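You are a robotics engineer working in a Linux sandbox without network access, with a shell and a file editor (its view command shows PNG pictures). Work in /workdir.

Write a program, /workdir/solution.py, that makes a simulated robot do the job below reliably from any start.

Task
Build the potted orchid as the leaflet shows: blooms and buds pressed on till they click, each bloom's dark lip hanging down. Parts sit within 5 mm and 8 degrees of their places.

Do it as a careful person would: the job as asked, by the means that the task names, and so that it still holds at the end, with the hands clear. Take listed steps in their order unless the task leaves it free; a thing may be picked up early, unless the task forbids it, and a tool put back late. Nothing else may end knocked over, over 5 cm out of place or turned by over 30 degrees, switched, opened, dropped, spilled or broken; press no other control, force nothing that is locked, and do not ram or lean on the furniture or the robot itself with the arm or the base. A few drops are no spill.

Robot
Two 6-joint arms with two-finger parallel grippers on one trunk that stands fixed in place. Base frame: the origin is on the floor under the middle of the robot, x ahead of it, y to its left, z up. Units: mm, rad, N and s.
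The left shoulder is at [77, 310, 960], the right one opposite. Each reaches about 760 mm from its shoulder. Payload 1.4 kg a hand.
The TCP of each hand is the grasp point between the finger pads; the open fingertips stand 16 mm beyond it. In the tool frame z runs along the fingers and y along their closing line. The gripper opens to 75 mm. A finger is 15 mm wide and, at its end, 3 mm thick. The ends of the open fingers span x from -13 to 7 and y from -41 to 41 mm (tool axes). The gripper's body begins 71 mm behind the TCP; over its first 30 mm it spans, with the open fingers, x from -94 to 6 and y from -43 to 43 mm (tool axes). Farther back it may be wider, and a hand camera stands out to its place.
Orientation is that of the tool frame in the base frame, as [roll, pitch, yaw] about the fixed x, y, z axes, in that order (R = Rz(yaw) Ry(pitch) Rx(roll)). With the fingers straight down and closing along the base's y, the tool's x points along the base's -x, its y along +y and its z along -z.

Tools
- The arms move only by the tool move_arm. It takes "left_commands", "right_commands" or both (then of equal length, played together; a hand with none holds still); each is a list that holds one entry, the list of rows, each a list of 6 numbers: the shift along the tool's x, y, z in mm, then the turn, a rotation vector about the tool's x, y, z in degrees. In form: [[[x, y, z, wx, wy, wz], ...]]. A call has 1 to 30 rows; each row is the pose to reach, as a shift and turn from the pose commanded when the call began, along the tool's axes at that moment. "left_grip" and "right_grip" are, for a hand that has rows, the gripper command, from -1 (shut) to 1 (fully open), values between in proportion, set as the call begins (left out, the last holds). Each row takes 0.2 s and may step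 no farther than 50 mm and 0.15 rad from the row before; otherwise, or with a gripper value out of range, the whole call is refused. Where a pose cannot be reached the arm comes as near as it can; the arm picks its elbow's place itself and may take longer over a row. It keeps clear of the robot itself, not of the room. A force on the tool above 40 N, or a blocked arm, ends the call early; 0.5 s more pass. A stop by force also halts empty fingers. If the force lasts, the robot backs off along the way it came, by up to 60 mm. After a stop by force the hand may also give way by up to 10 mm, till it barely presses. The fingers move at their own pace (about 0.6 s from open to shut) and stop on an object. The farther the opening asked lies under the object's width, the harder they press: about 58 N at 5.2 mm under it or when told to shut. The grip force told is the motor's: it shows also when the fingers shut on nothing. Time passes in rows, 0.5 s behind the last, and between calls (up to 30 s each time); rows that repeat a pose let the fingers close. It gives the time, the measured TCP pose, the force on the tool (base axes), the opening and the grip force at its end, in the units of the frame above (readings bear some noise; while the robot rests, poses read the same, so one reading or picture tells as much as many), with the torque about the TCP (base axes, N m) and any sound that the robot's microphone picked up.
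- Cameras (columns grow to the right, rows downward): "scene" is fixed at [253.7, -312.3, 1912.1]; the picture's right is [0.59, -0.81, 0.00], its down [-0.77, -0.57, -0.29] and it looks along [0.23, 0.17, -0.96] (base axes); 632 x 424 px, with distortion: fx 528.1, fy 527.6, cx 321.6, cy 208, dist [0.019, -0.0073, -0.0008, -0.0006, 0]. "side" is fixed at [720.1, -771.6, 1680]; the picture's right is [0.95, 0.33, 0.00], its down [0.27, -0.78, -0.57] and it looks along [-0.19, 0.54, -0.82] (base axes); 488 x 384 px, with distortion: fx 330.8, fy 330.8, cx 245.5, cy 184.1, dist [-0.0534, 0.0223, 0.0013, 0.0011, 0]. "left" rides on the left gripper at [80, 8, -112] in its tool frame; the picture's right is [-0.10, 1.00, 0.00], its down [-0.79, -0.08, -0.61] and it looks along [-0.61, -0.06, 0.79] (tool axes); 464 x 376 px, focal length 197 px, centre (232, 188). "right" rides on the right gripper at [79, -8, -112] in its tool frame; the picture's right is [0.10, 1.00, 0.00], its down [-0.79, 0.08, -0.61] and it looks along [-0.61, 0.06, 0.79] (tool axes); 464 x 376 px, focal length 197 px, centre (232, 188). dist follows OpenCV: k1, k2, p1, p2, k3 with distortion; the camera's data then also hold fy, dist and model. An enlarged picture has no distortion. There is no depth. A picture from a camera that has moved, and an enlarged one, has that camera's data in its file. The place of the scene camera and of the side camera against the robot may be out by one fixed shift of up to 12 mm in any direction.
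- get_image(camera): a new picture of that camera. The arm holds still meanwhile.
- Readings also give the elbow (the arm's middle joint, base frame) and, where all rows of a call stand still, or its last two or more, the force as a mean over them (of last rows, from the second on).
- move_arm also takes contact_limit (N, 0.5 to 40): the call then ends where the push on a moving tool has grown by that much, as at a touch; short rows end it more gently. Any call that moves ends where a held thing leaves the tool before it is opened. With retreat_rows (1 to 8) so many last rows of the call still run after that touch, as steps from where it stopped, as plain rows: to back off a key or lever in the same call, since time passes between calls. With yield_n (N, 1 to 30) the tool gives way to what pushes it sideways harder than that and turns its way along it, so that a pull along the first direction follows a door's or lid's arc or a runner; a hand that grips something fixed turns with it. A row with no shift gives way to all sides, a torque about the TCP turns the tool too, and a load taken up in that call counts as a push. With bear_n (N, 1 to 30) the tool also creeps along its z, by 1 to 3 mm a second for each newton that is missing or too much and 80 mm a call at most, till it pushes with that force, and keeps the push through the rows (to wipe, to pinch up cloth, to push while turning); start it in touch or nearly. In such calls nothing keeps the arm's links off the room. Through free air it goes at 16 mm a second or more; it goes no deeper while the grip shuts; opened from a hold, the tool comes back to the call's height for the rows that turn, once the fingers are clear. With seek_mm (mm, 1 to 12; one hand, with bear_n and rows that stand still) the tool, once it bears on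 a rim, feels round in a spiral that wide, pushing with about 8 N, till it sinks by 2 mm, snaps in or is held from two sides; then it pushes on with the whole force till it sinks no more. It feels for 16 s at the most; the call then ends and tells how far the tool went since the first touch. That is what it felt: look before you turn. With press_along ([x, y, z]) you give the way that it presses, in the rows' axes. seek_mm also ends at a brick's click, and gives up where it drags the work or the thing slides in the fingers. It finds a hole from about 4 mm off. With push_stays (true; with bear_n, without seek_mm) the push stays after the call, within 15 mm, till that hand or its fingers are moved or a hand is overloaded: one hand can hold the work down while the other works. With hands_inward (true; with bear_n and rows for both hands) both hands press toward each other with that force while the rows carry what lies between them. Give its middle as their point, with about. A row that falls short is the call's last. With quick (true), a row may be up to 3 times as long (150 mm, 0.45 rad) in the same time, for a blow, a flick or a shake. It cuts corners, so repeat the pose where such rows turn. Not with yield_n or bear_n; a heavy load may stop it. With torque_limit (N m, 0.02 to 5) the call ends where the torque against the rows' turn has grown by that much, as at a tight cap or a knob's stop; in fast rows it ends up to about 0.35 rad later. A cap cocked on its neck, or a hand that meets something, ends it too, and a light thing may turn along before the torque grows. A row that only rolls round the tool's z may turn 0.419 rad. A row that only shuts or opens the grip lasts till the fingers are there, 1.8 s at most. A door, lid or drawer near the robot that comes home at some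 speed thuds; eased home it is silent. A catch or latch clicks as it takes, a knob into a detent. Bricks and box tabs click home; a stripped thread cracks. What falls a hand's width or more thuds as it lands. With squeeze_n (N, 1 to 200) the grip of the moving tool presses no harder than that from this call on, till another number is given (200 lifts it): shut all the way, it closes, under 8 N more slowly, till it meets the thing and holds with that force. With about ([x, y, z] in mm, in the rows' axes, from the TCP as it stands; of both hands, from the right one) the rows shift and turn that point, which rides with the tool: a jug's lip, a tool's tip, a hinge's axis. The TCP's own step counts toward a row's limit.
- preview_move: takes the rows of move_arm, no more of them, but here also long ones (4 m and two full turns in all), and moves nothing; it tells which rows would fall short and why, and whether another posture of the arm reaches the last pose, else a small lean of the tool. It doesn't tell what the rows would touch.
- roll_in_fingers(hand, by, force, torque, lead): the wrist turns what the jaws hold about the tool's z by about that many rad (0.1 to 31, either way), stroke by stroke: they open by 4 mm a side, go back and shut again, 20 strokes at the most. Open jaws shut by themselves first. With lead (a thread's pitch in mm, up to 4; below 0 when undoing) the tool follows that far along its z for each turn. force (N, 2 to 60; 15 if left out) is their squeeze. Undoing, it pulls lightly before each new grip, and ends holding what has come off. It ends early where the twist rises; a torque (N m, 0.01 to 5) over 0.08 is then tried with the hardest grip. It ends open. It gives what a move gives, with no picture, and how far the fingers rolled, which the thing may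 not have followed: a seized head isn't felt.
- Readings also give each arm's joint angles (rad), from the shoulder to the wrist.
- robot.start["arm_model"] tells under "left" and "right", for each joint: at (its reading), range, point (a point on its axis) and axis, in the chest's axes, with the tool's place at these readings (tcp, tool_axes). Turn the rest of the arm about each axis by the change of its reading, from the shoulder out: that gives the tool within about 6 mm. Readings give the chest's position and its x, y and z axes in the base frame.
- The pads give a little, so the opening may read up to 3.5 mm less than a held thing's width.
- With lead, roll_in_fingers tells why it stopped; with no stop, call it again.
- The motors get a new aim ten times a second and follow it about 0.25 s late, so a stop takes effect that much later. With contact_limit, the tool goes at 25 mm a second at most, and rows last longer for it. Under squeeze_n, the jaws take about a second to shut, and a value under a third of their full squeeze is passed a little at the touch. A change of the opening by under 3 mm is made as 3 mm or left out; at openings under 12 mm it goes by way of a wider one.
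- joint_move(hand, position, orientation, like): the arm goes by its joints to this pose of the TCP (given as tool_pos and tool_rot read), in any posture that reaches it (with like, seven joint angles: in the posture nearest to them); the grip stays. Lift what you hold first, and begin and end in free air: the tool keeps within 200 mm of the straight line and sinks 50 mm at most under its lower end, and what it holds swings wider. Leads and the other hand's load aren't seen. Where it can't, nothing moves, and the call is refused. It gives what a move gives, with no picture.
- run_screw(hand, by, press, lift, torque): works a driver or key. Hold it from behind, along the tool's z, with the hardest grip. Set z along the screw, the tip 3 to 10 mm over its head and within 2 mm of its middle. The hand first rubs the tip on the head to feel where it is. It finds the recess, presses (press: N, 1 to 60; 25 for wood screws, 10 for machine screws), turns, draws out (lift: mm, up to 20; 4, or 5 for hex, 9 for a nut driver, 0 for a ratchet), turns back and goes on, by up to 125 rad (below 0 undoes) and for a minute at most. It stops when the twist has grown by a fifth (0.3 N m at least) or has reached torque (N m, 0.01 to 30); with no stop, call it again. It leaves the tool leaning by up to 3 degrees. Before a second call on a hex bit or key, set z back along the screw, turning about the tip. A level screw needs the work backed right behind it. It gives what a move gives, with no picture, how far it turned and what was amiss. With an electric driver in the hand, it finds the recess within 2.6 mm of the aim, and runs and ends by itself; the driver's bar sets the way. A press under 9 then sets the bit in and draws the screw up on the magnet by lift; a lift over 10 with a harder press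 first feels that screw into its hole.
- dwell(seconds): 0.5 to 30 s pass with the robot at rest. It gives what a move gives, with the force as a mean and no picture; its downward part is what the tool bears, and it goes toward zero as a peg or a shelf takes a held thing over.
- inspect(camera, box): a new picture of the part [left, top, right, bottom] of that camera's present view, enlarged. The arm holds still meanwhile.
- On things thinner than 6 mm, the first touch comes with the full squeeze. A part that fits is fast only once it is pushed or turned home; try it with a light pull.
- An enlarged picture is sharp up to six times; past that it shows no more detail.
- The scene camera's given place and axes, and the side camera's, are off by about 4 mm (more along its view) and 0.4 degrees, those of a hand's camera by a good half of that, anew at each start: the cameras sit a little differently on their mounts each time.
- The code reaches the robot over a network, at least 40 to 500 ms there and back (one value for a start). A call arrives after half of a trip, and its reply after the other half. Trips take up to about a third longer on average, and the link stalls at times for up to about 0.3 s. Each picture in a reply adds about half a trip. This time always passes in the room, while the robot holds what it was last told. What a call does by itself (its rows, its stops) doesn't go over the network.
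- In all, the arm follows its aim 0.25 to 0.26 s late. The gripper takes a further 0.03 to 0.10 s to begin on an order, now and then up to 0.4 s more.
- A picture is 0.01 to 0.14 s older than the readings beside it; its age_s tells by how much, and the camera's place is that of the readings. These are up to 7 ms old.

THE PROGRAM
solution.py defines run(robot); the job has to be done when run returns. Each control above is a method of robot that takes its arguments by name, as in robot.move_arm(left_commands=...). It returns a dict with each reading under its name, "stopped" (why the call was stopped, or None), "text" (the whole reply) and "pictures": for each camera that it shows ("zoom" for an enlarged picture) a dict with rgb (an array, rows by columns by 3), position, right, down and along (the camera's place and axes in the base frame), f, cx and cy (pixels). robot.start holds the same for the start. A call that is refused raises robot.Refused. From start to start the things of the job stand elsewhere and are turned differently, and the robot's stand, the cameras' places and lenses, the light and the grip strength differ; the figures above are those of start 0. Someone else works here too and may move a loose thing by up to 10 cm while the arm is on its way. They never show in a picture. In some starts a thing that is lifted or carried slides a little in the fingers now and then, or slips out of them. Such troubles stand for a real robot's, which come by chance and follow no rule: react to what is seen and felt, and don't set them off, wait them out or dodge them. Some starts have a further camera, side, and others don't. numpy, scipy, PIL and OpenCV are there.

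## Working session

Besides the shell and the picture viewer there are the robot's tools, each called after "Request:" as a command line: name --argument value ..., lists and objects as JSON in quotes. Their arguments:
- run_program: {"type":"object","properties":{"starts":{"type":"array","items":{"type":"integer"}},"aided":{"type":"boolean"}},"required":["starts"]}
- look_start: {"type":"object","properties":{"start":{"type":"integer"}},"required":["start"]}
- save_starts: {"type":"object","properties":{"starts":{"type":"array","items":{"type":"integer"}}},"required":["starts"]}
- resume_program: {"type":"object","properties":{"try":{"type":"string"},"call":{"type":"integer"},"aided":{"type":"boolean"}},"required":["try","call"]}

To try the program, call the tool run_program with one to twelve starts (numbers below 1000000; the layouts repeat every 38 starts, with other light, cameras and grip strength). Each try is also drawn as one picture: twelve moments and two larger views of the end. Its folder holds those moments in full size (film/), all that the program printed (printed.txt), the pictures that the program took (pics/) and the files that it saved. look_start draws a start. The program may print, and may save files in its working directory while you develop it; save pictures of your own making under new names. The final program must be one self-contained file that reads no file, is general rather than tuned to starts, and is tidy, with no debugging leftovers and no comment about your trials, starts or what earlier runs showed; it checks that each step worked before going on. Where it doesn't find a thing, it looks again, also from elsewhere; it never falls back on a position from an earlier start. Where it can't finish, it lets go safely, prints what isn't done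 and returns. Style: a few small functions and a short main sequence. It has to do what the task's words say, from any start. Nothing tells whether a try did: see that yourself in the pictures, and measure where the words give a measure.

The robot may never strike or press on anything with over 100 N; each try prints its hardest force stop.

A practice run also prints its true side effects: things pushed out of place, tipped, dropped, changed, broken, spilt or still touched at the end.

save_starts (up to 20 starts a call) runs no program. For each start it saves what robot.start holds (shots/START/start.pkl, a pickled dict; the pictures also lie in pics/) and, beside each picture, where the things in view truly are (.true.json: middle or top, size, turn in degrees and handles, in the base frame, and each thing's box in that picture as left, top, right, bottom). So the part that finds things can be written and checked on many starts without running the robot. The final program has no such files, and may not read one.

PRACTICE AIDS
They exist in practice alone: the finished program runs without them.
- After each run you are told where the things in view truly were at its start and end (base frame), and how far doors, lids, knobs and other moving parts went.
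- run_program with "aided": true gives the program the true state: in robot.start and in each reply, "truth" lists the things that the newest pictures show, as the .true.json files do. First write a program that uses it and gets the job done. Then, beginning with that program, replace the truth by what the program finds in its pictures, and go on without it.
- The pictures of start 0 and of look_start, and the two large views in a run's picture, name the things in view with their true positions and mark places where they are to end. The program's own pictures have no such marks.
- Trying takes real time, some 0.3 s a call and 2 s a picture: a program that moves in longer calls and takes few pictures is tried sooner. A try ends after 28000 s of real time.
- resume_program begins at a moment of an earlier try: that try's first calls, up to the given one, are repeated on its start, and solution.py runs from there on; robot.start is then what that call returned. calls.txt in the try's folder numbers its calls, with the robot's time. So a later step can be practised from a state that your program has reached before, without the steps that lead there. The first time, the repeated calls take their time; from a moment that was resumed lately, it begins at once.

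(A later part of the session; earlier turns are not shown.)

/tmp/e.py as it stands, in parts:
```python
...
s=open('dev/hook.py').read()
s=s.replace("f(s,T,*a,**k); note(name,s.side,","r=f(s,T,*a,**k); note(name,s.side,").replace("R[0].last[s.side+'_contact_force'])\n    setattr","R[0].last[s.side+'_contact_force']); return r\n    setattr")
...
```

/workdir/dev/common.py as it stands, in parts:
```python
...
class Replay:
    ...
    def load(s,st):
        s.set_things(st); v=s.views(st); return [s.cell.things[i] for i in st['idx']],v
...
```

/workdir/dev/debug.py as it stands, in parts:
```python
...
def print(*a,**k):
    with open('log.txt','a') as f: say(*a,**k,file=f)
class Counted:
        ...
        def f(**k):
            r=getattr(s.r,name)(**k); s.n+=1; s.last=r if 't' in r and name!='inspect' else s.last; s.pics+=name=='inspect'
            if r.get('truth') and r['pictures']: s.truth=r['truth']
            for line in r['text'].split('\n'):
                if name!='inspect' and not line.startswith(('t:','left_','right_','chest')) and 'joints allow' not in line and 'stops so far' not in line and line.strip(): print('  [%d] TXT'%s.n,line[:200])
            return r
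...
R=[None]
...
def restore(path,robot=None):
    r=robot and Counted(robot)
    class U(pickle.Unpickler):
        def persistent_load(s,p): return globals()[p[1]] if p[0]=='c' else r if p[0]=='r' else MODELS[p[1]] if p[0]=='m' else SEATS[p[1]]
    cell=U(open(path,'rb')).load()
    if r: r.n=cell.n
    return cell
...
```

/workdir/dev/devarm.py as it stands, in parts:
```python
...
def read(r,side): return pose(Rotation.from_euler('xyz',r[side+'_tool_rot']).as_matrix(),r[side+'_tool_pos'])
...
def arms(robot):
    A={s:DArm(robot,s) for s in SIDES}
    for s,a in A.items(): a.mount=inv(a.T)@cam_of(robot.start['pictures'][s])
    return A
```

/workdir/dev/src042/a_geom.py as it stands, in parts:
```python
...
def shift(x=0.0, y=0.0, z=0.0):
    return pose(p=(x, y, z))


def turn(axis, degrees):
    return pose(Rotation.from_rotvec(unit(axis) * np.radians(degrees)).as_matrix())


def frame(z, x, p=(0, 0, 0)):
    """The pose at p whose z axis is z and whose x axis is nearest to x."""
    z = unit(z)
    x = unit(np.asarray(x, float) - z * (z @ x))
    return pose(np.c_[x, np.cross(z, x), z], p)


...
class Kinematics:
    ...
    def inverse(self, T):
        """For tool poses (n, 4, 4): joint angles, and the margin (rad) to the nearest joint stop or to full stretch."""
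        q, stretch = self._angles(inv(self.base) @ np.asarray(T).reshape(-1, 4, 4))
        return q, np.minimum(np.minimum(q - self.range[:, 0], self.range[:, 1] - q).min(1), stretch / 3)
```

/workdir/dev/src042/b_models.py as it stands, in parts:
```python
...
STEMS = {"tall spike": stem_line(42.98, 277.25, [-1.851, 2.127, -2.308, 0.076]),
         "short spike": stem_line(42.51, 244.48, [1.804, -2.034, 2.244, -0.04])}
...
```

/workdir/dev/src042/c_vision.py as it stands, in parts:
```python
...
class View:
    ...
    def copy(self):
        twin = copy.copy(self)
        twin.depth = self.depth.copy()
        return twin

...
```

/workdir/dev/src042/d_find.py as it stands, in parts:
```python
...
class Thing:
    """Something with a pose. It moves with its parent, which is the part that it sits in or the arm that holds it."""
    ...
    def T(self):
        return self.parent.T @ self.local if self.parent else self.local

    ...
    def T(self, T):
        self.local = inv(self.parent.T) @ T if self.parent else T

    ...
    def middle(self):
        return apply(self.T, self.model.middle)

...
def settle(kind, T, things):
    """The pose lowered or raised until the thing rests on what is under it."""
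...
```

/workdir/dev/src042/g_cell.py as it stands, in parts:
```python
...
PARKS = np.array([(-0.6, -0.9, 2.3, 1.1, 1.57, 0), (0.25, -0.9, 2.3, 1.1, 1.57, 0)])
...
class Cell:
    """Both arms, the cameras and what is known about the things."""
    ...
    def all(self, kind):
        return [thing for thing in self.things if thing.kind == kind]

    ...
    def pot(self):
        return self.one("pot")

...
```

```bash
cd /workdir; cat dev/src/b_models.py; cat dev/debug.py dev/x9.py dev/ed.py; ls runs/042_start20 runs/042_start21 runs/042_start23 | grep -v '^f0' | head -60
```

```text
# ---------------------------------------------------------------- the things

TABLE, TABLE_SIZE = 740.0, (680, 1180)

COLOURS = {
    "leaf": lambda r, g, b: (g - np.maximum(r, b)) / (g + 0.05) * 5 - 0.3,
    "stem": lambda r, g, b: np.minimum((g - b) * 6 - 0.3 * (g + 0.05), (g - r) * 5 + 0.7 * (g + 0.05)) / (g + 0.05),
    "soil": lambda r, g, b: np.minimum((g - b) * 4 - 0.4, (g - 0.92 * r) * 16),
    "slot": lambda r, g, b: 1 - (g - b) * 3.5,
    "petal": lambda r, g, b: (np.minimum(r, 1.5 * b) - g - np.maximum(g - b, 0) * 3) / (r + 0.1) * 4 - 0.25,
    "hub": lambda r, g, b: (np.minimum(r, 1.1 * b) - g) / (g + 0.05) * 9 - 0.3,
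    "lip": lambda r, g, b: np.minimum(r - 2.6 * g, 3 * (r - 1.3 * b)) / (r + 0.08) * 2.5,
    "lobe": lambda r, g, b: np.minimum(g - 1.9 * b, 3 * (r - g)) / (g + 0.08) * 2.5,
    "column": lambda r, g, b: np.minimum(g - 0.68 * r, b - 0.45 * r) / (r + 0.08) * 5,
    "bud": lambda r, g, b: np.minimum((g - b) * 5 - 0.6 * (g + 0.05), (g - r) * 7 + 0.9 * (g + 0.05)) / (g + 0.05),
    "wood": lambda r, g, b: np.minimum(r - g, g - b) / (r + 0.1) * 16 - 0.4,
    "finger": lambda r, g, b: 2.2 - (r + g + b) * 1.2,
}


class Model:
    """A rigid thing as convex pieces, each of one colour; those of other colours than COLOURS aren't looked for."""

    def __init__(self, pieces, covers=({}, {})):
        self.vertices = np.concatenate([np.asarray(v, float) for v, _ in pieces])
        ends = np.cumsum([len(v) for v, _ in pieces])
        self.pieces = [(np.arange(e - len(v), e), colour) for e, (v, colour) in zip(ends, pieces)]
        self.colours = list(dict.fromkeys(colour for _, colour in pieces if colour in COLOURS))
        self.covers = covers  # which colours hide which, seen from the side of +z and from that of -z
        self.middle = (self.vertices.min(0) + self.vertices.max(0)) / 2
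        self.radius = np.linalg.norm(self.vertices - self.middle, axis=1).max()
        self.skins, self.spacing = {}, 12 if self.radius > 200 else 1.5 if self.radius < 30 else 2.5

    def skin(self, spacing):
        """Points on the surface, about that far apart."""
        if spacing not in self.skins:
            points = []
            for piece, _ in self.pieces:
                corners = self.vertices[piece][ConvexHull(self.vertices[piece], qhull_options="QJ").simplices]
                n = int(np.linalg.norm(corners - np.roll(corners, 1, 1), axis=2).max() / spacing * 1.5) + 1
                shares = np.array([(i, j, n - i - j) for i in range(n + 1) for j in range(n + 1 - i)]) / n
                points.append((shares @ corners).reshape(-1, 3))
            points = np.concatenate(points)
            self.skins[spacing] = points[np.unique(np.round(points / spacing) @ [1, 1e3, 1e6], return_index=True)[1]]
        return self.skins[spacing]


def box(xs, ys, zs):
    return np.array([(x, y, z) for x in xs for y in ys for z in zs], float)


def ring(centre, axis, radius, n=10):
    T = frame(axis, np.array([0.31, 0.57, 0.76]), centre)
    a = np.arange(n) * 2 * np.pi / n
    return apply(T, np.c_[np.cos(a), np.sin(a), 0 * a] * radius)


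def rod(a, b, radius, n=12):
    a, b = np.asarray(a, float), np.asarray(b, float)
    return np.r_[ring(a, b - a, radius, n), ring(b, b - a, radius, n)]


def lathe(heights, radii):
    return np.concatenate([ring((0, 0, z), Z, r, 16) for z, r in zip(heights, radii)])


def slab(length, width, height):
    return Model([(box([-width / 2, width / 2], [-length / 2, length / 2], [0, height]), "wood")])


def pot_walls(low, high, colour=None):
    return [(apply(turn(Z, a), box([46.5, 50.5], [-50.5, 50.5], [low, high])), colour) for a in range(0, 360, 90)]


def pot_model():
    """Origin under the middle; the spikes' slots lie along y."""
    slots = [(0, 34, 8.78, 4.28), (0, 14, 4.79, 6.76), (28, 0, 4.28, 8.78)]
    pieces = [(box([s * x - a, s * x + a], [s * y - b, s * y + b], [SOIL]), "slot") for x, y, a, b in slots for s in (1, -1)]
    pieces = [(box([-46, 46], [-46, 46], [SOIL - 0.5]), "soil")] + pieces + pot_walls(0, SOIL) + pot_walls(SOIL, RIM, "rim")
    return Model(pieces, ({"soil": ["slot", "rim"], "slot": ["rim"]}, {}))


def blade(x0, length, heights, widths):
    """Points along a leaf's midrib, the normals there, and the half widths."""
    s = np.array([0, .07, .15, .25, .35, .45, .55, .65, .74, .82, .89, .94, .98, 1])
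    rib = np.c_[x0 + length * s, 0 * s, np.polyval(heights, s)]
    return rib, np.cross(unit(np.gradient(rib, s, axis=0)), Y), PchipInterpolator([0, .15, .35, .55, .74, .89, .98, 1], widths)(s)


def leaf_model(rib, normal, half):
    """Origin at the foot of the tang; z up the tang, x toward the blade's tip."""
    pieces = [(np.r_[box([-2.5, 2.5], [-7, 7], [2, 36.5]), box([-1.5, 1.5], [-6, 6], [0])], "leaf")]
    for side in (Y, -Y):
        edge = rib + np.outer(half, side)
        cuts = np.stack([rib + normal, rib - normal, edge + 0.8 * normal, edge], 1)
        pieces += [(np.r_[a, b], "leaf") for a, b in zip(cuts, cuts[1:])]
    return Model(pieces)


def stem_line(foot, length, heading):
    """A spike's stem, from the top of its tang to its tip."""
    a = np.polyval(heading, (np.arange(160) + 0.5) / 160)
    return np.cumsum(np.r_[[[0, foot, 0]], np.c_[np.sin(a), np.cos(a), 0 * a] * length / 160], 0)


def spike_model(stem, pegs):
    """Origin at the foot of the tang; y up the tang, z along the pegs."""
    pieces = [(np.r_[box([-5, 5], [3, stem[0, 1]], [-3, 3]), box([-3.9, 3.9], [0], [-1.9, 1.9])], "stem")]
    rings = [ring(p, d, 3.05) for p, d in zip(stem[::8], np.gradient(stem, axis=0)[::8])]
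    pieces += [(np.r_[a, b], "stem") for a, b in zip(rings, rings[1:])]
    for x, y, root in pegs:
        pieces.append((rod([x, y, -2.8], [x, y, COLLAR], 4.78), "stem"))
        pieces.append((lathe([COLLAR, PEG_TIP - 2, PEG_TIP], [1.95, 1.95, 1.3]) + [x, y, 0], "stem"))
        if root:
            pieces.append((rod(stem[root], [x, y, -0.5], 2.1), "stem"))
    return Model(pieces)


def petal(heading, r0, r1, width, egg, point, z0, z1, bow, cup, roll=0.0, aside=0.0):
    a = np.arange(20) * np.pi / 10
    u = np.r_[(1 - np.cos(a)) / 2, 0.5]
    v = np.r_[np.sin(a) * (1 - egg * np.cos(a) + point * np.cos(a) ** 2), 0]
    height = z0 + (z1 - z0) * u + 4 * bow * u * (1 - u) + cup * v * v + roll * v
    return apply(turn(Z, heading), np.c_[r0 + (r1 - r0) * u, aside + width * v, height])


def bloom_model():
    """Origin at the mouth of the socket; z toward the face, the lip toward -y."""
    pairs = [(petal(13.99, 1.9, 22.49, 12.22, 0.21, 0, 13.51, 15.83, -2.32, 2.67, 0.18, -0.05), "petal"),
             (petal(-48.18, 0.11, 21.95, 7.52, 0.08, -0.26, 9.98, 13.42, 1.56, -0.9, 0.08, 0.05), "petal"),
             (petal(-41.79, 1.02, 6.99, 2.94, 0.13, 0.08, 14.03, 19.54, 0.18, -0.38, 0.34, 0.39), "lobe")]
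    pieces = [(v * [side, 1, 1], colour) for v, colour in pairs for side in (1, -1)]
    pieces += [(petal(90, 0.82, 21.92, 7.45, 0.07, -0.26, 10.41, 14.0, 1.33, -0.81), "petal"),
               (petal(-90, 2.25, 13.91, 5.47, -0.05, -0.07, 14.81, 19.82, 1.49, -1.06), "lip"),
               (lathe([14.05, 14.6, 15.6, 16.7, 17.7, 18.3], [0.57, 1.56, 2.13, 2.13, 1.56, 0.57]) + 0.94 * Y, "column"),
               (lathe([0, 10], [5, 5]), "hub"), (lathe([11.5, 14.5], [21, 21]), None)]
    return Model(pieces, ({"petal": ["lip", "lobe", "column"], "lip": ["lobe", "column"], "lobe": ["column"], "hub": ["petal"]},
                          dict.fromkeys(["lip", "lobe", "column", "hub"], ["petal"])))


def bud_model():
    """Origin at the mouth of the socket; z toward the tip."""
    heights = 10.3 + 16.7 * np.array([0, .08, .2, .35, .5, .65, .8, .92, 1])
    return Model([(lathe([0, 11.3], [5, 5]), "bud"), (lathe(heights, [5.19, 5, 7.32, 7.7, 7.55, 7, 5.11, 2.13, 0.1]), "bud")])


def leaflet_model():
    """An A3 board on a prop. Origin at the middle of its foot; it leans toward +x."""
    return Model([(np.r_[box([0, 200], [-210, 210], [0]), box([150], [-210, 210], [257])], None)])


FINGER = np.array([  # z, x from, x to, inner face, thickness at the edge, thickness at the rib
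    (16, -2.27, 4.33, -0.06, 0.01, 0.25), (14.5, -4.79, 6.62, -0.02, 1.63, 2.86), (0, -17.73, 6.36, 0.02, 3.3, 5.61),
    (-12, -28.42, 6.53, 0.76, 3.58, 6.93), (-28, -42.91, 6.66, 0.91, 8.04, 13.38), (-42, -62.45, 6.68, 1.81, 10.33, 18.33),
    (-52, -88.5, 6.87, 2.32, 10.16, 21.45), (-58, -94, 7, 2, 12, 29), (-71, -94, 7, 2, 12, 29)])
PALM = Model([(box([-94, 10], [-52, 52], [-110, -66]), None)])


def gripper_model(width):
    """The fingers at that opening and the body, in the tool frame."""
    pieces = [(PALM.vertices, None)]
    for side in (1, -1):
        cuts = [np.array([(b, y, z), (a, y, z), (a, y + edge, z), (max(a, b - 6), y + rib, z), (b, y + rib, z)])
                for z, a, b, y, edge, rib in FINGER]
        pieces += [((np.r_[a, b] + Y * width / 2) * [1, side, 1], "finger" if b[0, 2] > -45 else None) for a, b in zip(cuts, cuts[1:])]
    return Model(pieces)


SOIL, RIM, COLLAR, PEG_TIP = 75.0, 79.0, 4.2, 13.0
STEMS = {"tall spike": stem_line(42.98, 277.25, [-1.851, 2.127, -2.308, 0.076]),
         "short spike": stem_line(42.51, 244.48, [1.804, -2.034, 2.244, -0.04])}
PEGS = {"tall spike": [(-38.56, 114.23, 45), (-17.52, 163.92, 62), (-71.62, 157.88, 81), (-68.49, 211.59, 98),
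                       (-114.44, 184.11, 115), (-138.1, 233.82, 133), (-177.3, 207.05, 0)],
        "short spike": [(42.12, 109.62, 50), (25.03, 160.72, 70), (77.72, 148.42, 90), (83.5, 201.95, 110),
                        (123.19, 165.83, 130), (160.46, 183.96, 0)]}
BLADES = {"long leaf": blade(-1.89, 116.35, [22.94, -101.31, 79.59, 36.9], [4.52, 11.04, 17.4, 19.87, 18.06, 12.53, 5.49, 1.36]),
          "short leaf": blade(-1.47, 76.44, [25.09, -105.57, 82.04, 35.29], [3.58, 10.09, 15.08, 16.95, 15.32, 10.43, 4.05, 0.2])}
MODELS = {
    "pot": pot_model(), "walls": Model(pot_walls(0, RIM)), "bloom": bloom_model(), "bud": bud_model(), "leaflet": leaflet_model(),
    **{name: leaf_model(*BLADES[name]) for name in BLADES},
    "rack": slab(246, 70, 28), "board": slab(259, 103, 8), "pad": slab(223, 138, 11),
    **{name: spike_model(STEMS[name], PEGS[name]) for name in STEMS}}


# ================= dev only
import pickle,time,json,os,traceback
from PIL import Image
np.set_printoptions(precision=2,suppress=True,linewidth=200)
say=print
def print(*a,**k):
    with open('log.txt','a') as f: say(*a,**k,file=f)
class Counted:
    def __init__(s,robot,n=0): s.r=robot; s.n=n; s.start=robot.start; s.Refused=robot.Refused; s.truth=robot.start.get('truth'); s.last=robot.start; s.pics=0; R[0]=s
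    def __getattr__(s,name):
        def f(**k):
            r=getattr(s.r,name)(**k); s.n+=1; s.last=r if 't' in r and name!='inspect' else s.last; s.pics+=name=='inspect'
            if r.get('truth') and r['pictures']: s.truth=r['truth']
            for line in r['text'].split('\n'):
                if name!='inspect' and not line.startswith(('t:','left_','right_','chest')) and 'joints allow' not in line and 'stops so far' not in line and line.strip(): print('  [%d] TXT'%s.n,line[:200])
            return r
        return f
R=[None]
class _P(pickle.Pickler):
    def persistent_id(s,o):
        if isinstance(o,type) and globals().get(o.__name__) is o and not o.__module__.startswith(('scipy','numpy','PIL')): return ('c',o.__name__)
        if isinstance(o,Counted): return ('r',0)
        if isinstance(o,Model):
            for k,m in MODELS.items():
                if m is o: return ('m',k)
        if isinstance(o,Seat): return ('s',SEATS.index(o))
def checkpoint(cell,name,extra=None):
    cell.extra=extra; cell.n=cell.robot.n; lenses=cell.lenses
    cell.lenses={k:dict(v,rgb=np.zeros((*v['rgb'].shape[:2],0),np.uint8)) for k,v in lenses.items()}
    with open(name+'.pkl','wb') as f: _P(f).dump(cell)
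    cell.lenses=lenses
    print('CHECKPOINT',name,'call',cell.n,'t',round(cell.robot.last['t']),'pics',cell.robot.pics,'cpu',round(time.process_time()),'real',round(time.time()-T00))
T00=time.time()
def restore(path,robot=None):
    r=robot and Counted(robot)
    class U(pickle.Unpickler):
        def persistent_load(s,p): return globals()[p[1]] if p[0]=='c' else r if p[0]=='r' else MODELS[p[1]] if p[0]=='m' else SEATS[p[1]]
    cell=U(open(path,'rb')).load()
    if r: r.n=cell.n
    return cell
def overlay(estimates,j):
    view=estimates[0].views[j]; img=np.clip(view.rgb*150,0,255).astype(np.uint8).copy()
    for e,col in zip(estimates,((255,255,0),(0,255,255),(255,0,0))):
        a,n,c=outline(e.views[j],e.model,e.T,4)
        for x,y in np.round(e.views[j].project(apply(e.T,a))).astype(int):
            if 0<=x<img.shape[1] and 0<=y<img.shape[0]: img[y,x]=col
    cv2.putText(img,' '.join('%.2f'%e.share for e in estimates),(3,14),0,0.5,(255,255,0),1)
    return img
def save_fit(estimates,name):
    ims=[overlay(estimates,j) for j in range(len(estimates[0].views))]; h=max(i.shape[0] for i in ims)
    Image.fromarray(np.concatenate([np.pad(i,((0,h-i.shape[0]),(0,0),(0,0))) for i in ims],1)).save(name+'.jpg',quality=85)
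def rel(A,B): return twist(inv(A)@B)*[1,1,1,57.3,57.3,57.3]
def snap(cell,arm,point,radius,name):
    v=cell.photo(arm,point,radius); Image.fromarray(np.clip(v.rgb*150,0,255).astype(np.uint8)).save(name+'.jpg',quality=88); return v


def soften(cell,arms,seat):
    arm=arms[0]; thing=arm.held; base=cell.one(seat.base)
    for f in (6,3,1):
        arm.send([arm.command]*3,**{arm.side+'_grip':-1,'squeeze_n':f}); note('soft',f,arm.width,R[0].last[arm.side+'_grasp_force'])
        sight_seat(cell,arms,seat,thing); seat.offset(thing,base)
def unload(cell,arms,seat):
    arm=arms[0]; thing=arm.held; base=cell.one(seat.base)
    for _ in range(6):
        if seat.offset(thing,base)[1]>2.9: break
        arm.straight(shift(*base.T[:3,2]*1.5)@arm.aim,0.6); sight_seat(cell,arms,seat,thing)
MODE=[soften]
_work=work_in
def work_in(cell,arms,seat,variant):
    _work(cell,arms,seat,variant)
    if seat.base!='pot': MODE[0](cell,arms,seat)
def go_on(cell):
    for a in cell.arms: a.setbacks=[]
    for i,seat in enumerate(SEATS[5:12]):
        MODE[0]=(soften,unload)[i%2]; note('MODE',MODE[0].__name__)
        attempt(cell,build_step,seat,tries=2)
    for seat in SEATS[12:]:
        MODE[0]=unload
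        attempt(cell,build_step,seat,tries=2)
def run(robot):
    cell=restore('/workdir/runs/032_start7/c_build_step05.pkl',robot)
    guarded(go_on,cell)
"""sub(file, old, new): exact unique replacement in dev/src"""
import glob
def sub(f,old,new):
    p=glob.glob('/workdir/dev/src/%s_*.py'%f)[0] if len(f)==1 else f
    s=open(p).read(); assert s.count(old)==1,(p,s.count(old),old[:60]); open(p,'w').write(s.replace(old,new))
def redef(f,name,new):
    """replace a top-level def/class, or a method (name with 4 leading blanks)"""
    import re
    p=glob.glob('/workdir/dev/src/%s_*.py'%f)[0]; s=open(p).read(); ind=name[:len(name)-len(name.lstrip())]
    m=re.search(r'^%s(def|class) %s\b.*?(?=^\n*%s|\Z)'%(ind,name.strip(),r'\n(?=\S)' if not ind else r'\n(?= {0,4}\S)'),s,re.S|re.M); assert m,name
    if new: s=s[:m.start()]+new.strip('\n')+'\n'+s[m.end():]
    else: s=s[:m.start()]+s[m.end():].lstrip('\n')
    open(p,'w').write(s)
runs/042_start20:
c_build_step00.pkl
c_build_step01.pkl
c_calibrate.pkl
c_end.pkl
c_make_room.pkl
c_place_pot.pkl
c_prepare.pkl
calls.txt
film
film.png
log.txt
pics
printed.txt
solution.py
states.pkl
trace.pkl

runs/042_start21:
c_build_step00.pkl
c_build_step01.pkl
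c_calibrate.pkl
c_end.pkl
c_make_room.pkl
c_place_pot.pkl
c_prepare.pkl
calls.txt
film
film.png
log.txt
pics
printed.txt
solution.py
states.pkl
trace.pkl

runs/042_start23:
c_build_step00.pkl
c_build_step01.pkl
c_build_step02.pkl
c_build_step03.pkl
c_calibrate.pkl
c_end.pkl
c_make_room.pkl
c_place_pot.pkl
c_prepare.pkl
calls.txt
f1018.jpg
f1022.jpg
f1050.jpg
f1054.jpg
f1082.jpg
f1086.jpg
f1090.jpg
f1094.jpg
f1103.jpg
f1106.jpg
f1109.jpg
f1119.jpg
f1125.jpg
```

```bash
cd /workdir; cat dev/off.py; cat dev/f20.py; cat dev/common.py | head -80; cat dev/hook.py
```

```text
exec(open('/workdir/dev/common.py').read())
class FakeRobot:
    def __init__(s,n): s.start=pickle.load(open(f'/workdir/shots/{n}/start.pkl','rb'))
def offline(n):
    cell=Cell(FakeRobot(n)); L,cell.table=pickle.load(open(f'/workdir/dev/layout{n}.pkl','rb')); cell.things=[Thing(k,T) for k,T in L]
    for t in cell.things:
        if t.kind in STEMS:
            m=t.middle; R=frame(Z,t.T[:3,0]); t.T=settle(t.kind,shift(*m)@R@shift(*-t.model.middle),cell.things)
    for a in cell.arms: a.read=a.goal=PARKS[0].copy()
    return cell
"""Planner dry run: python dev/f11.py starts"""
exec(open('/workdir/dev/off.py').read())
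def tag(t): return '%s(%.0f,%.0f)'%(t.kind.split()[0][0]+t.kind.split()[-1][:2],*t.middle[:2])
def move_aside(cell,thing,st):
    if st is None: raise Trouble('nohold')
    c,arm,k=best_grasp(cell,thing,st)
    print('[%s %s%.1f>%.0f,%.0f]'%(tag(thing),arm.side[0],c,*apply(st.poses[0],thing.model.middle)[:2]),end=' '); thing.T=st.poses[0]
def pick_up(cell,thing,goal,relayed):
    c,arm,k=best_grasp(cell,thing,goal,relayed=relayed); g=grasps_of(thing.kind)
    if c==np.inf: print('!lost',end=''); return None
    arm.held=thing; thing.parent=arm; thing.local=inv(g.T[k]); arm.width=g.width[k]; print('%s%.1f'%(arm.side[0],c),end=''); return arm
def hand_over(cell,arm,goal):
    try: T,k2=find_meeting(cell,arm,goal); print('{a%.0f}'%angle(inv(arm.held.local)[:3,2],grasps_of(arm.held.kind).T[k2][:3,2]),end='')
    except Trouble: print('!!meet',end='')
    return arm
unpaired=lambda cell,T:0
for n in map(int,sys.argv[1:]):
    cell=offline(n); t0=time.time()
    if cell.pot.T[0,0]<0: cell.pot.T=cell.pot.T@turn(Z,180)
    place=choose_pot_place(cell); track=pot_track(cell.pot.T,place); print('START',n,cell.pot.T[:2,3].round(),place[:2,3].round(),end=' ')
    for tr in track,np.zeros((0,3)):
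      try: clear_away(cell,place,tr)
      except Trouble as e: print('!!',e,end=' ')
      cell.pot.T=place; print('|',end=' ')
    for seat in [SEATS[i] for i in (0,1,2,3,4,12)]:
        goal=seat_station(cell,seat,[x for x in cell.things if x.parent or x.kind=='pot'])
        loose=[x for x in cell.all(seat.kind) if x.loose]
        if not loose: continue
        print(' %d%s:'%(SEATS.index(seat),'*'*(seat.base!='pot' and not goal.pinches)),end='')
        try: arm=fetch(cell,seat.kind,goal); thing=arm.held; arm.held=None; arm.width=75
        except Trouble as e: print('!!',e,end=' '); thing=loose[0]
        thing.parent=cell.all(seat.base)[0]; thing.local=seat.T
    print(' time %.0f'%(time.time()-t0),flush=True)
import glob,pickle,json,sys,time
for f in sorted(glob.glob('/workdir/dev/src/*.py')): exec(compile(open(f).read(),f,'exec'))
exec(open('/workdir/dev/debug.py').read()); print=say
from PIL import Image
np.set_printoptions(precision=2,suppress=True,linewidth=200)
def loadpic(path):
    p=json.load(open(path[:-4]+'.json')); p['rgb']=np.array(Image.open(path).convert('RGB')); return p
def draw(view,model,T,img=None,col=(255,255,0),up=1):
    if img is None: img=np.clip(view.rgb*170,0,255).astype(np.uint8).copy(); img=cv2.resize(img,None,fx=up,fy=up,interpolation=cv2.INTER_CUBIC)
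    a,n,c=outline(view,model,T,3)
    if len(a):
      for p in view.project(apply(T,a)):
        x,y=np.round((p+.5)*up-.5).astype(int)
        if 0<=x<img.shape[1] and 0<=y<img.shape[0]: img[y,x]=col
    return img
def sheet(imgs,out,cols=4,scale=1):
    if scale!=1: imgs=[cv2.resize(i,None,fx=scale,fy=scale,interpolation=cv2.INTER_AREA) for i in imgs]
    h=max(i.shape[0] for i in imgs);w=max(i.shape[1] for i in imgs); rows=(len(imgs)+cols-1)//cols
    M=np.zeros((h*rows,w*cols,3),np.uint8)
    for k,i in enumerate(imgs): M[(k//cols)*h:(k//cols)*h+i.shape[0],(k%cols)*w:(k%cols)*w+i.shape[1]]=i
    Image.fromarray(M).save(out)
def label(img,t):
    cv2.putText(img,str(t),(3,14),cv2.FONT_HERSHEY_SIMPLEX,0.5,(255,255,0),1); return img
def greywhite(rgb):
    x=rgb.reshape(-1,3).astype(float); s=x.sum(1); k=(s>np.percentile(s,50))&((x.max(1)-x.min(1))<0.25*x.max(1))
    return np.median(x[k],0) if k.sum()>50 else np.full(3,130.)
def bundle(make,params,obs,sig,rounds=(6,4,3,3),spreads=None,verbose=True):
    """obs: list of dict(views=[...],T=pose,spread=info,prior=pose). Refines shape params and the poses."""
    params=np.array(params,float); p0=params.copy(); n=len(params)
    for reach in rounds:
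        cache={}
        def shape(arg):
            if arg not in cache:
                mk=make if arg is None else lambda p:make(p,arg)
                m=mk(params); cache[arg]=m,np.stack([(mk(params+np.eye(n)[k]*1e-3).vertices-m.vertices)/1e-3 for k in range(n)],-1)
            return cache[arg]
        H=np.diag(np.asarray(sig,float)**-2.0*np.ones(n)); g=H@(p0-params); R=[]
        for o in obs:
            m,dV=shape(o.get('arg'))
            o['T'],o['share'],_=fit(m,o['T'],o['views'],o['spread'],(reach,reach),o.get('prior'))
            T=o['T']; A=np.zeros((6+n,6+n)); A[:6,:6]=o['spread']; bb=np.zeros(6+n)
            if o.get('prior') is not None: bb[:6]=o['spread']@twist(inv(T)@o['prior'])
            for view in o['views']:
                a,b,t,normal,colour=outline(view,m,T,3.0)
                if len(a)<8: continue
                local=m.vertices[a]+(m.vertices[b]-m.vertices[a])*t[:,None]
                miss,clear=find_edges(view,view.project(apply(T,local)),normal,colour,reach)
                M=inv(view.camera)@T; c=apply(M,local)
                slope=(np.c_[normal,-np.sum(normal*c[:,:2],1)/c[:,2]]*(view.f/c[:,2:]))@M[:3,:3]
                d=dV[a]+(dV[b]-dV[a])*t[:,None,None]
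                Jm=np.c_[slope,np.cross(local,slope),np.einsum('nc,nck->nk',slope,d)]
                w=(clear>0.3)/(1+(miss/max(reach/2.5,1))**2)**2*0.25
                A+=Jm.T@(Jm*w[:,None]); bb+=Jm.T@(miss*w); R.append(np.abs(miss[clear>0.3]))
            S=A[6:,:6]@np.linalg.inv(A[:6,:6]); H+=A[6:,6:]-S@A[:6,6:]; g+=bb[6:]-S@bb[:6]
        params+=np.linalg.solve(H,g)
        if verbose: print('reach',reach,'median miss px',np.median(np.concatenate(R)).round(3),'share',np.mean([o['share'] for o in obs]).round(3))
    return params,np.sqrt(np.diag(np.linalg.inv(H)))
def run_pics(run):
    """call number -> path of the zoom picture"""
    calls=[int(l.split()[0]) for l in open(f'/workdir/runs/{run}/calls.txt') if l.split()[-1]=='inspect']
    files=sorted(glob.glob(f'/workdir/runs/{run}/pics/*_zoom.png'),key=lambda f:int(f.split('/')[-1].split('_')[0]))
    return dict(zip(calls,files))
class Replay:
    """the recorded locate calls of one step"""
    def __init__(s,run,k):
        s.run=run; s.cell=restore(f'/workdir/runs/{run}/c_build_step{max(k,0):02d}.pkl'); s.pics=run_pics(run)
        p=f'/workdir/runs/{run}/states{k:02d}.pkl'
        s.states=pickle.load(open(p,'rb')) if os.path.exists(p) else [x for x in pickle.load(open(f'/workdir/runs/{run}/states.pkl','rb')) if k<0 or x['seat']==k]
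        s.cell.robot=s; s.cell.missed=[]
        for a in s.cell.arms: a.__dict__.update({k:v for k,v in dict(drift=np.eye(4)).items() if k not in a.__dict__})
    def inspect(s,camera,box): return dict(pictures=dict(zoom=loadpic(s.pics[s.call])))
    def set_things(s,st):
        c=s.cell; c.things=[Thing(k,T.copy()) for k,T,_,_ in st['things']]
        for a in c.arms: a.held=None
        for t,(k,T,up,cl) in zip(c.things,st['things']):
            t.clicked=cl
            if isinstance(up,str): t.parent=c.arms[SIDES.index(up)]; t.parent.held=t
            elif up is not None: t.parent=c.things[up]
        c.seated={SEATS[a]:c.things[b] for a,b in st['seated'].items()}
    def set_arms(s,qs):


DEPTH=[0]
def brief(a):
    if isinstance(a,Arm): return a.side
    if isinstance(a,Thing): return '%s@%s'%(a.kind,a.middle.round().astype(int))
    if isinstance(a,Seat): return '#%d %s'%(SEATS.index(a),a.kind)
    if isinstance(a,(list,tuple)) and len(a)<4: return '['+','.join(filter(None,map(brief,a)))+']'
    if isinstance(a,(str,int,bool,np.integer,np.bool_)): return str(a)
    if isinstance(a,float): return '%.1f'%a
    if isinstance(a,np.ndarray) and a.shape==(4,4): return 'T%s'%a[:3,3].round()
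    if isinstance(a,Station): return 'S%s'%a.poses[0,:3,3].round()
    return ''
def note(*a): print(' '*DEPTH[0]+'[%d|%d]'%(R[0].n,R[0].last['t']),*a)
def traced(name,result=False):
    f=globals()[name]
    @functools.wraps(f)
    def g(*a,**k):
        note(name,*filter(None,map(brief,a))); DEPTH[0]+=1; c=time.process_time()
        try:
            r=f(*a,**k)
            if result: note('->',brief(r),'cpu %.1f'%(time.process_time()-c))
            return r
        except Trouble as e:
            if not getattr(e,'told',0): note('TROUBLE',e); e.told=1
            raise
        finally: DEPTH[0]-=1
    globals()[name]=g
for _n in 'find_stray calibrate place_pot make_room build_step review free_hands search sweep examine grasp check_hold lay_down move_aside drag_pot put_in regrip release hand_over ease_off'.split(): traced(_n)
for _n in 'choose_pot_place find_stopover find_meeting find_spare_place pinch check_seat watch'.split(): traced(_n,True)
_refine=refine; LAST=[]
def refine(estimates):
    LAST.append(_refine(estimates)); return LAST[-1]
_locate=locate
def locate(cell,things,views):
    before=[t.T for t in things]; name='f%04d'%R[0].n; st=record(cell,things,views); LAST.clear()
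    ok=_locate(cell,things,views); same=[e for e in LAST if len(e)==len(things)]
    last=same[-1] if len(things)>1 else next((e for e in same[::-1] if np.allclose(e[0].T,things[0].T)),same[0])
    save_fit(last,name); st['ok']=ok; st['after']=[t.T for t in things]
    note('locate',ok,*['%s %.2f %s'%(t.kind,e.share,rel(b,t.T).round(1)) for t,e,b in zip(things,last,before)])
    return ok
_offset=Seat.offset
def _off(s,thing,base):
    r=_offset(s,thing,base); note('   offset %.1f %.1f %.1fdeg'%r,rel(base.T@s.T,thing.T).round(1)); return r
Seat.offset=_off
_grip=Arm.grip
def _g(s,width,force=200):
    _grip(s,width,force)
    if not width: note('shut',s.side,force,'N width',s.width)
Arm.grip=_g
def _moved(name):
    f=getattr(Arm,name)
    def g(s,T,*a,**k):
        r=f(s,T,*a,**k); note(name,s.side,a[2:3] if name=='wiggle' else '','miss',(s.T[:3,3]-T[:3,3]).round(1),'%.1fdeg'%gap(s.T,T)[1],'F',R[0].last[s.side+'_contact_force']); return r
    setattr(Arm,name,g)
for _n in 'approach wiggle enter'.split(): _moved(_n)
_take=Arm.take
def _t(s,thing):
    _take(s,thing); note('take',s.side,thing.kind,'tcp in thing',inv(thing.local)[:3,3].round(1),'z',inv(thing.local)[:3,2],'y',inv(thing.local)[:3,1],'tilt %.0f'%angle(s.T[:3,2],-Z))
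Arm.take=_t
_attempt=attempt
def attempt(cell,step,*details,**k):
    CELL[0]=cell; checkpoint(cell,'c_'+step.__name__+''.join('%02d'%SEATS.index(d) for d in details)+'b'*os.path.exists('c_review.pkl'))
    return _attempt(cell,step,*details,**k)
CELL=[None]
def guarded(f,*a):
    try: f(*a)
    except Exception: print(traceback.format_exc()); say(traceback.format_exc()[-600:])
    say('done',len(CELL[0].done),'troubles',LIMIT['seen'],'calls',R[0].n,'t',R[0].last['t'],'pics',R[0].pics,'cpu',round(time.process_time()),'real',round(time.time()-T00))
_run=run
def run(robot): guarded(_run,Counted(robot))
LIMIT=dict(troubles=14,real=11000,seen=0)
_recover=free_hands
def free_hands(cell):
    LIMIT['seen']+=1
    if LIMIT['seen']>LIMIT['troubles']: checkpoint(cell,'c_end'); raise RuntimeError('too many troubles')
    _recover(cell)
_attempt2=attempt
def attempt(cell,step,*details,**k):
    if time.time()-T00>LIMIT['real']: checkpoint(cell,'c_end'); raise RuntimeError('time')
    return _attempt2(cell,step,*details,**k)
TRACE=[]
_send=Arm.send
def _s(s,poses,**k):
    try: _send(s,poses,**k)
    finally: TRACE.append((R[0].n,s.side,s.nominal.inverse(np.array(poses))[0].astype(np.float32),s.read,s.width,R[0].last[s.side+'_contact_force']))
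Arm.send=_s
_guarded=guarded
def guarded(f,*a):
    _guarded(f,*a); pickle.dump(TRACE,open('trace.pkl','wb')); pickle.dump(STATES,open('states.pkl','wb'))
```

```bash
cd /workdir; export OMP_NUM_THREADS=1 OPENBLAS_NUM_THREADS=1
cat > dev/off.py <<'EOF'
exec(open('/workdir/dev/common.py').read())
class FakeRobot:
    def __init__(s,n): s.start=pickle.load(open(f'/workdir/shots/{n}/start.pkl','rb'))
def offline(n):
    if n>=20:
        cell=restore(sorted(glob.glob(f'/workdir/runs/*_start{n}/c_place_pot.pkl'))[0])
        for a in cell.arms: a.read=a.goal=PARKS[0].copy(); a.tried=[]; a.setbacks=[]
        return cell
    cell=Cell(FakeRobot(n)); L,cell.table=pickle.load(open(f'/workdir/dev/layout{n}.pkl','rb')); cell.things=[Thing(k,T) for k,T in L]
    for t in cell.things:
        if t.kind in STEMS:
            m=t.middle; R=frame(Z,t.T[:3,0]); t.T=settle(t.kind,shift(*m)@R@shift(*-t.model.middle),cell.things)
    for a in cell.arms: a.read=a.goal=PARKS[0].copy()
    return cell
EOF
cat > dev/f21.py <<'EOF'
exec(open('/workdir/dev/off.py').read())
def sh(p): return min(np.linalg.norm(p-np.array([77,s*310,960])) for s in (1,-1))
for n in range(24):
    c=offline(n); f=c.table[0,0]; p=c.pot.T
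    far={}
    for k in ('bloom','bud','long leaf','short leaf','tall spike','short spike'):
        t=max(c.all(k),key=lambda t:sh(t.middle)); far[k]='%s %3.0f(%3.0f,%4.0f)'%(k[:2]+k[-1],sh(t.middle),t.middle[0]-f,t.middle[1])
    print(n,'front %3.0f mid y %3.0f'%(f,c.table[:,1].mean()),'pot +%3.0f %4.0f yaw %3.0f d %3.0f'%(p[0,3]-f,p[1,3],np.degrees(np.arctan2(p[1,0],p[0,0])),sh(p[:3,3]+40*Z)),*far.values())
EOF
python dev/f21.py
```

```text
0 front 346 mid y -58 pot +287  -44 yaw -66 d 643 blm 636(312,-160) bud 508(144,-514) lof 513(126,  44) shf 538(141, -25) tae 583(274, 241) she 711(403,-424)
1 front 344 mid y   2 pot +276   76 yaw   1 d 618 blm 708(353, -39) bud 518(160,-513) lof 520(128, -32) shf 560(167,  26) tae 665(367, 308) she 585(281,-285)
2 front 256 mid y   0 pot +231   -3 yaw  -5 d 543 blm 558(300, 117) bud 322( 21,-175) lof 443(130, -68) shf 451(109,  21) tae 587(373, 334) she 481(257,-343)
3 front 296 mid y -46 pot +280  -93 yaw  41 d 573 blm 686(377,  43) bud 389(103, 233) lof 463(129, -88) shf 546(200,  31) tae 533(271, 251) she 528(269,-327)
4 front 294 mid y  52 pot +299  111 yaw  47 d 581 blm 566(225, -27) bud 457(156,-465) lof 651(342, -43) shf 437(105,  86) tae 691(435, 417) she 534(269,-218)
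5 front 204 mid y  22 pot +269   44 yaw  20 d 510 blm 387(166,-159) bud 395(117, 536) lof 427(124, -23) shf 401(105,  45) tae 445(270, 308) she 484(314,-314)
6 front 304 mid y -36 pot +290  -46 yaw   0 d 607 blm 563(226,  49) bud 486(192, 432) lof 464(109,  60) shf 599(311,-153) tae 544(275, 251) she 536(266,-376)
7 front 252 mid y -18 pot +325  -58 yaw  89 d 588 blm 555(235,   1) bud 374( 18, -70) lof 449(127, -40) shf 539(282, 116) tae 563(351, 334) she 440(203,-411)
8 front 292 mid y -34 pot +303  -50 yaw  -7 d 607 blm 587(295, 109) bud 381( 72, 441) lof 476(145, -64) shf 497(125,   3) tae 604(354, 335) she 541(285,-351)
9 front 196 mid y -52 pot +310  -87 yaw  18 d 516 blm 508(242,  22) bud 292( 43,-426) lof 406(127,  50) shf 416(107, -17) tae 436(265, 268) she 511(346,-376)
10 front 208 mid y  50 pot +312   22 yaw -68 d 558 blm 432(219,-452) bud 443(240, 424) lof 434(127,  19) shf 532(344, 193) tae 599(421, 427) she 456(270,-224)
11 front 308 mid y  60 pot +307   48 yaw   1 d 625 blm 680(365, -58) bud 433(140,-380) lof 494(124,  24) shf 443(103,  92) tae 624(357, 358) she 543(267,-232)
12 front 250 mid y  40 pot +312   36 yaw  25 d 585 blm 539(270, -85) bud 315( 50, 374) lof 434( 68,  17) shf 419(104, -60) tae 488(271, 340) she 473(255,-283)
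13 front 254 mid y  -2 pot +265   26 yaw  12 d 555 blm 504(233,-106) bud 314( 53, 332) lof 436(104, -40) shf 431( 86,  28) tae 492(272, 339) she 487(266,-280)
14 front 308 mid y -44 pot +300  -60 yaw -89 d 614 blm 668(347,  50) bud 372( 41,-450) lof 494(149,  59) shf 585(308,-226) tae 544(271, 251) she 681(398,-478)
15 front 336 mid y  52 pot +296   76 yaw -86 d 628 blm 662(307, -39) bud 420( 54, 493) lof 519(125,  19) shf 487(105, -49) tae 480(177, 309) she 634(336,-230)
16 front 252 mid y -16 pot +307  -73 yaw  12 d 567 blm 579(303,  60) bud 417( 94, 548) lof 440(114, -45) shf 439( 93,  20) tae 506(289, 326) she 484(265,-292)
17 front 248 mid y  16 pot +275   44 yaw -62 d 550 blm 616(367, -97) bud 438(153, 512) lof 449(119, -27) shf 426( 98,  41) tae 606(401, 326) she 498(285,-291)
18 front 256 mid y   6 pot +299  -23 yaw   8 d 586 blm 591(330,  95) bud 354( 99, 388) lof 488(208,  99) shf 432( 93,  35) tae 496(274, 300) she 490(267,-278)
19 front 252 mid y  10 pot +275   58 yaw  51 d 546 blm 515(240, -89) bud 421(150,-472) lof 452(127, -34) shf 377( 77,-109) tae 560(347, 334) she 531(316,-307)
20 front 344 mid y -48 pot +297   14 yaw   8 d 662 blm 676(338, -96) bud 602(252, -91) lof 511(126,  51) shf 486( 51,  -3) tae 669(368, 247) she 524(215,-348)
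21 front 392 mid y -16 pot +289   33 yaw  27 d 689 blm 747(368, -93) bud 477( 84, 462) lof 553(127, -40) shf 543(108,  28) tae 622(273, 293) she 670(324,-289)
22 front 248 mid y  12 pot +331  -29 yaw  17 d 603 blm 588(354,-149) bud 525(291,-181) lof 455(124, -27) shf 527(221, -28) tae 490(276, 305) she 540(328,-357)
23 front 270 mid y -60 pot +282  -21 yaw -25 d 584 blm 582(320,-133) bud 423( 77,-558) lof 453(115,  44) shf 449( 95, -24) tae 545(313, 281) she 497(260,-347)
```

```bash
cd /workdir; export OMP_NUM_THREADS=1 OPENBLAS_NUM_THREADS=1; sed -n 60,149p dev/src/a_geom.py
cat > dev/f22.py <<'EOF'
exec(open('/workdir/dev/off.py').read())
c=offline(0); arm=c.arms[0]
for z in 755,780,815:
  for roll in 0,90,180:
    out=[]
    for tilt in range(30,95,8):
        rs=np.arange(500,860,2.); head=-25
        P=np.array([shift(60,300,0)@turn(Z,head)@shift(r,0,z)@turn(Y,180-tilt)@turn(Z,roll) for r in rs])
        m=arm.kin.inverse(P)[1]; out.append('%d:%d/%d'%(tilt,rs[m>0.08].max(initial=0),rs[m>0.01].max(initial=0)))
    print(z,roll,*out)
EOF
python dev/f22.py
```

```text
def untwist(v):
    return pose(Rotation.from_rotvec(v[3:]).as_matrix(), v[:3])


def adjoint(T):
    """The matrix that turns a small twist in the frame T into the same motion in the frame that T is given in."""
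    A = np.kron(np.eye(2), T[:3, :3])
    A[:3, 3:] = np.cross(np.eye(3), T[:3, 3]) @ T[:3, :3]
    return A


def gap(A, B):
    """Distance (mm) and angle (degrees) between two poses."""
    d = twist(inv(A) @ B)
    return np.linalg.norm(d[:3]), np.degrees(np.linalg.norm(d[3:]))


def angle(a, b):
    return np.degrees(np.arccos(np.clip(unit(a) @ unit(b), -1, 1)))


def wrap(a):
    return (a + np.pi) % (2 * np.pi) - np.pi


class Kinematics:
    """One arm: a turntable, three parallel joints and a wrist whose last two axes meet."""

    JOINTS = [0, 1, 3, 4, 5, 6]

    def __init__(self, start, side):
        model, chest = start["arm_model"][side], np.array(start["chest position"])
        self.at = np.array(model["at"])[self.JOINTS]
        self.range = np.array(model["range"])[self.JOINTS]
        self.points = np.array(model["point"])[self.JOINTS] + chest
        self.axes = unit(np.array(model["axis"])[self.JOINTS])
        tool_axes = Rotation.from_matrix(np.array(model["tool_axes"]).T).as_matrix()
        self.tool = pose(tool_axes, np.array(model["tcp"]) + chest)
        p, a = self.points, self.axes
        wrist = p[4] + a[4] * ((p[5] - p[4]) @ a[4])
        self.wrist_in_tool = apply(inv(self.tool), wrist)
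        ahead = np.cross(a[1], Z)
        plane = [complex((v - p[0]) @ ahead, v[2]) for v in (p[1], p[2], p[3], wrist)]
        self.shoulder, self.links = plane[0], np.diff(plane)
        self.base, self.offset = np.eye(4), np.zeros(6)
        self.offset = self.at - self._angles(self.tool[None])[0][0]

    def chain(self, q):
        """For joint angles (n, 6): the tool poses, and each joint's point and axis."""
        q = np.atleast_2d(q)
        T = np.tile(self.base, (len(q), 1, 1))
        points, axes = [], []
        for i in range(6):
            points.append(T[:, :3, :3] @ self.points[i] + T[:, :3, 3])
            axes.append(T[:, :3, :3] @ self.axes[i])
            step = np.tile(np.eye(4), (len(q), 1, 1))
            step[:, :3, :3] = Rotation.from_rotvec(np.outer(q[:, i] - self.at[i], self.axes[i])).as_matrix()
            step[:, :3, 3] = self.points[i] - step[:, :3, :3] @ self.points[i]
            T = T @ step
        return T @ self.tool, np.stack(points, 1), np.stack(axes, 1)

    def forward(self, q):
        return self.chain(q)[0][0]

    def _angles(self, T):
        w = T[:, :3, :3] @ self.wrist_in_tool + T[:, :3, 3]
        flat = (w[:, 0] - self.points[0, 0]) + 1j * (w[:, 1] - self.points[0, 1])
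        heading = np.angle(flat)
        ahead = np.c_[np.cos(heading), np.sin(heading), 0 * heading]
        left = np.cross(Z, ahead)
        z = T[:, :3, 2]
        pitch = np.arctan2(z[:, 2], np.sum(z * ahead, 1))
        lean = np.arcsin(np.clip(np.sum(z * left, 1), -1, 1))
        up = Z * np.cos(pitch)[:, None] - ahead * np.sin(pitch)[:, None]
        roll = np.arctan2(np.sum(T[:, :3, 1] * up, 1), -np.sum(T[:, :3, 0] * up, 1))
        l1, l2, l3 = np.abs(self.links)
        d = np.abs(flat) + 1j * w[:, 2] - l3 * np.exp(1j * pitch) - self.shoulder
        cosine = (np.abs(d) ** 2 - l1 ** 2 - l2 ** 2) / (2 * l1 * l2)
        bend = np.arccos(np.clip(cosine, -1, 1))
        upper = np.angle(d) + np.arctan2(l2 * np.sin(bend), l1 + l2 * np.cos(bend))
        a, hand = self.axes, self.tool[:3, 2]
        q = np.c_[heading * np.sign(a[0, 2]), -upper, bend, wrap(upper - bend - pitch),
                  lean * np.sign(np.cross(a[4], hand) @ a[3]), roll * np.sign(a[5] @ hand)]
        return q + self.offset, np.where(np.abs(cosine) < 1, bend - 0.15, -0.15 - (np.abs(cosine) - 1))

    def inverse(self, T):
        """For tool poses (n, 4, 4): joint angles, and the margin (rad) to the nearest joint stop or to full stretch."""
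        q, stretch = self._angles(inv(self.base) @ np.asarray(T).reshape(-1, 4, 4))
        return q, np.minimum(np.minimum(q - self.range[:, 0], self.range[:, 1] - q).min(1), stretch / 3)
755 0 30:606/614 38:638/646 46:668/676 54:694/700 62:714/722 70:730/738 78:738/746 86:740/748 94:736/744
755 90 30:644/652 38:672/678 46:696/702 54:714/722 62:728/736 70:734/742 78:734/742 86:728/736 94:712/720
755 180 30:0/0 38:0/0 46:0/0 54:0/0 62:0/0 70:0/0 78:0/0 86:0/0 94:0/0
780 0 30:604/612 38:638/646 46:668/676 54:694/702 62:716/724 70:732/740 78:744/752 86:748/756 94:744/752
780 90 30:642/650 38:672/680 46:696/704 54:716/724 62:732/740 70:740/748 78:742/750 86:736/744 94:724/732
780 180 30:0/0 38:0/0 46:0/0 54:0/0 62:0/0 70:0/0 78:0/0 86:0/0 94:0/0
815 0 30:600/608 38:634/642 46:664/672 54:692/700 62:716/724 70:736/744 78:748/756 86:754/762 94:754/762
815 90 30:640/648 38:670/678 46:696/704 54:718/726 62:734/742 70:746/754 78:750/758 86:746/754 94:736/744
815 180 30:0/0 38:0/0 46:0/0 54:0/0 62:0/0 70:0/0 78:0/0 86:0/0 94:0/0
```

```bash
cd /workdir; export OMP_NUM_THREADS=1 OPENBLAS_NUM_THREADS=1; for n in 20 21; do grep -A1 choose_pot_place runs/042_start$n/log.txt | head -2; done; cat dev/f11.py dev/f19.py; grep -h "shut" runs/04*/log.txt | awk '$NF<7' | awk '{print $NF, $(NF-3)}' | sort -n | uniq -c | head -50
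```

```text
 [61|158] choose_pot_place
  [61|158] -> T[516. -65. 740.] cpu 143.7
 [61|154] choose_pot_place
  [61|154] -> T[ 568. -135.  740.] cpu 51.9
"""Planner dry run: python dev/f11.py starts"""
exec(open('/workdir/dev/off.py').read())
def tag(t): return '%s(%.0f,%.0f)'%(t.kind.split()[0][0]+t.kind.split()[-1][:2],*t.middle[:2])
def move_aside(cell,thing,st):
    if st is None: raise Trouble('nohold')
    c,arm,k=best_grasp(cell,thing,st)
    print('[%s %s%.1f>%.0f,%.0f]'%(tag(thing),arm.side[0],c,*apply(st.poses[0],thing.model.middle)[:2]),end=' '); thing.T=st.poses[0]
def pick_up(cell,thing,goal,relayed):
    c,arm,k=best_grasp(cell,thing,goal,relayed=relayed); g=grasps_of(thing.kind)
    if c==np.inf: print('!lost',end=''); return None
    arm.held=thing; thing.parent=arm; thing.local=inv(g.T[k]); arm.width=g.width[k]; print('%s%.1f'%(arm.side[0],c),end=''); return arm
def hand_over(cell,arm,goal):
    try: T,k2=find_meeting(cell,arm,goal); print('{a%.0f}'%angle(inv(arm.held.local)[:3,2],grasps_of(arm.held.kind).T[k2][:3,2]),end='')
    except Trouble: print('!!meet',end='')
    return arm
for n in map(int,sys.argv[1:]):
    cell=offline(n); t0=time.time()
    if cell.pot.T[0,0]<0: cell.pot.T=cell.pot.T@turn(Z,180)
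    place=choose_pot_place(cell); track=pot_track(cell.pot.T,place); print('START',n,cell.pot.T[:2,3].round(),place[:2,3].round(),end=' ')
    for tr in track,np.zeros((0,3)):
      try: clear_away(cell,place,tr)
      except Trouble as e: print('!!',e,end=' ')
      cell.pot.T=place; print('|',end=' ')
    for seat in (SEATS[1::-1] if place[1,3]>0 else SEATS[:2])+SEATS[2:]:
        goal=seat_station(cell,seat,[x for x in cell.things if x.parent or x.kind=='pot'])
        loose=[x for x in cell.all(seat.kind) if x.loose]
        if not loose: continue
        print(' %d%s:'%(SEATS.index(seat),'*'*(seat.base!='pot' and not goal.pinches)),end='')
        try: arm=fetch(cell,seat.kind,goal); thing=arm.held; arm.held=None; arm.width=75
        except Trouble as e: print('!!',e,end=' '); thing=loose[0]
        thing.parent=cell.all(seat.base)[0]; thing.local=seat.T
    print(' time %.0f'%(time.time()-t0),flush=True)
exec(open('/workdir/dev/off.py').read())
_u=unpaired
def unpaired(cell,T):
    t=time.time(); r=_u(cell,T); print('   ',T[:2,3],'%.0f'%np.degrees(np.arcsin(T[1,0])),'unpaired %.3f'%r,'value %.3f'%sys._getframe(1).f_locals['value'],'%.0fs'%(time.time()-t)); return r
for n in map(int,sys.argv[1:]):
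    cell=offline(n); t0=time.time()
    if cell.pot.T[0,0]<0: cell.pot.T=cell.pot.T@turn(Z,180)
    [grasps_of(k) for k in ('bud','long leaf','short leaf')]; t1=time.time()
    T=choose_pot_place(cell); print(n,cell.table[0,0],T[:2,3],'%.0f'%np.degrees(np.arcsin(T[1,0])),'%.0fs %.0fs'%(t1-t0,time.time()-t1),flush=True)
      1 0.0 20
      2 4.3 35
      2 4.6 45
      4 5.0 45
      3 5.1 45
      2 5.2 45
      1 5.4 45
      1 5.6 45
      1 5.8 45
```

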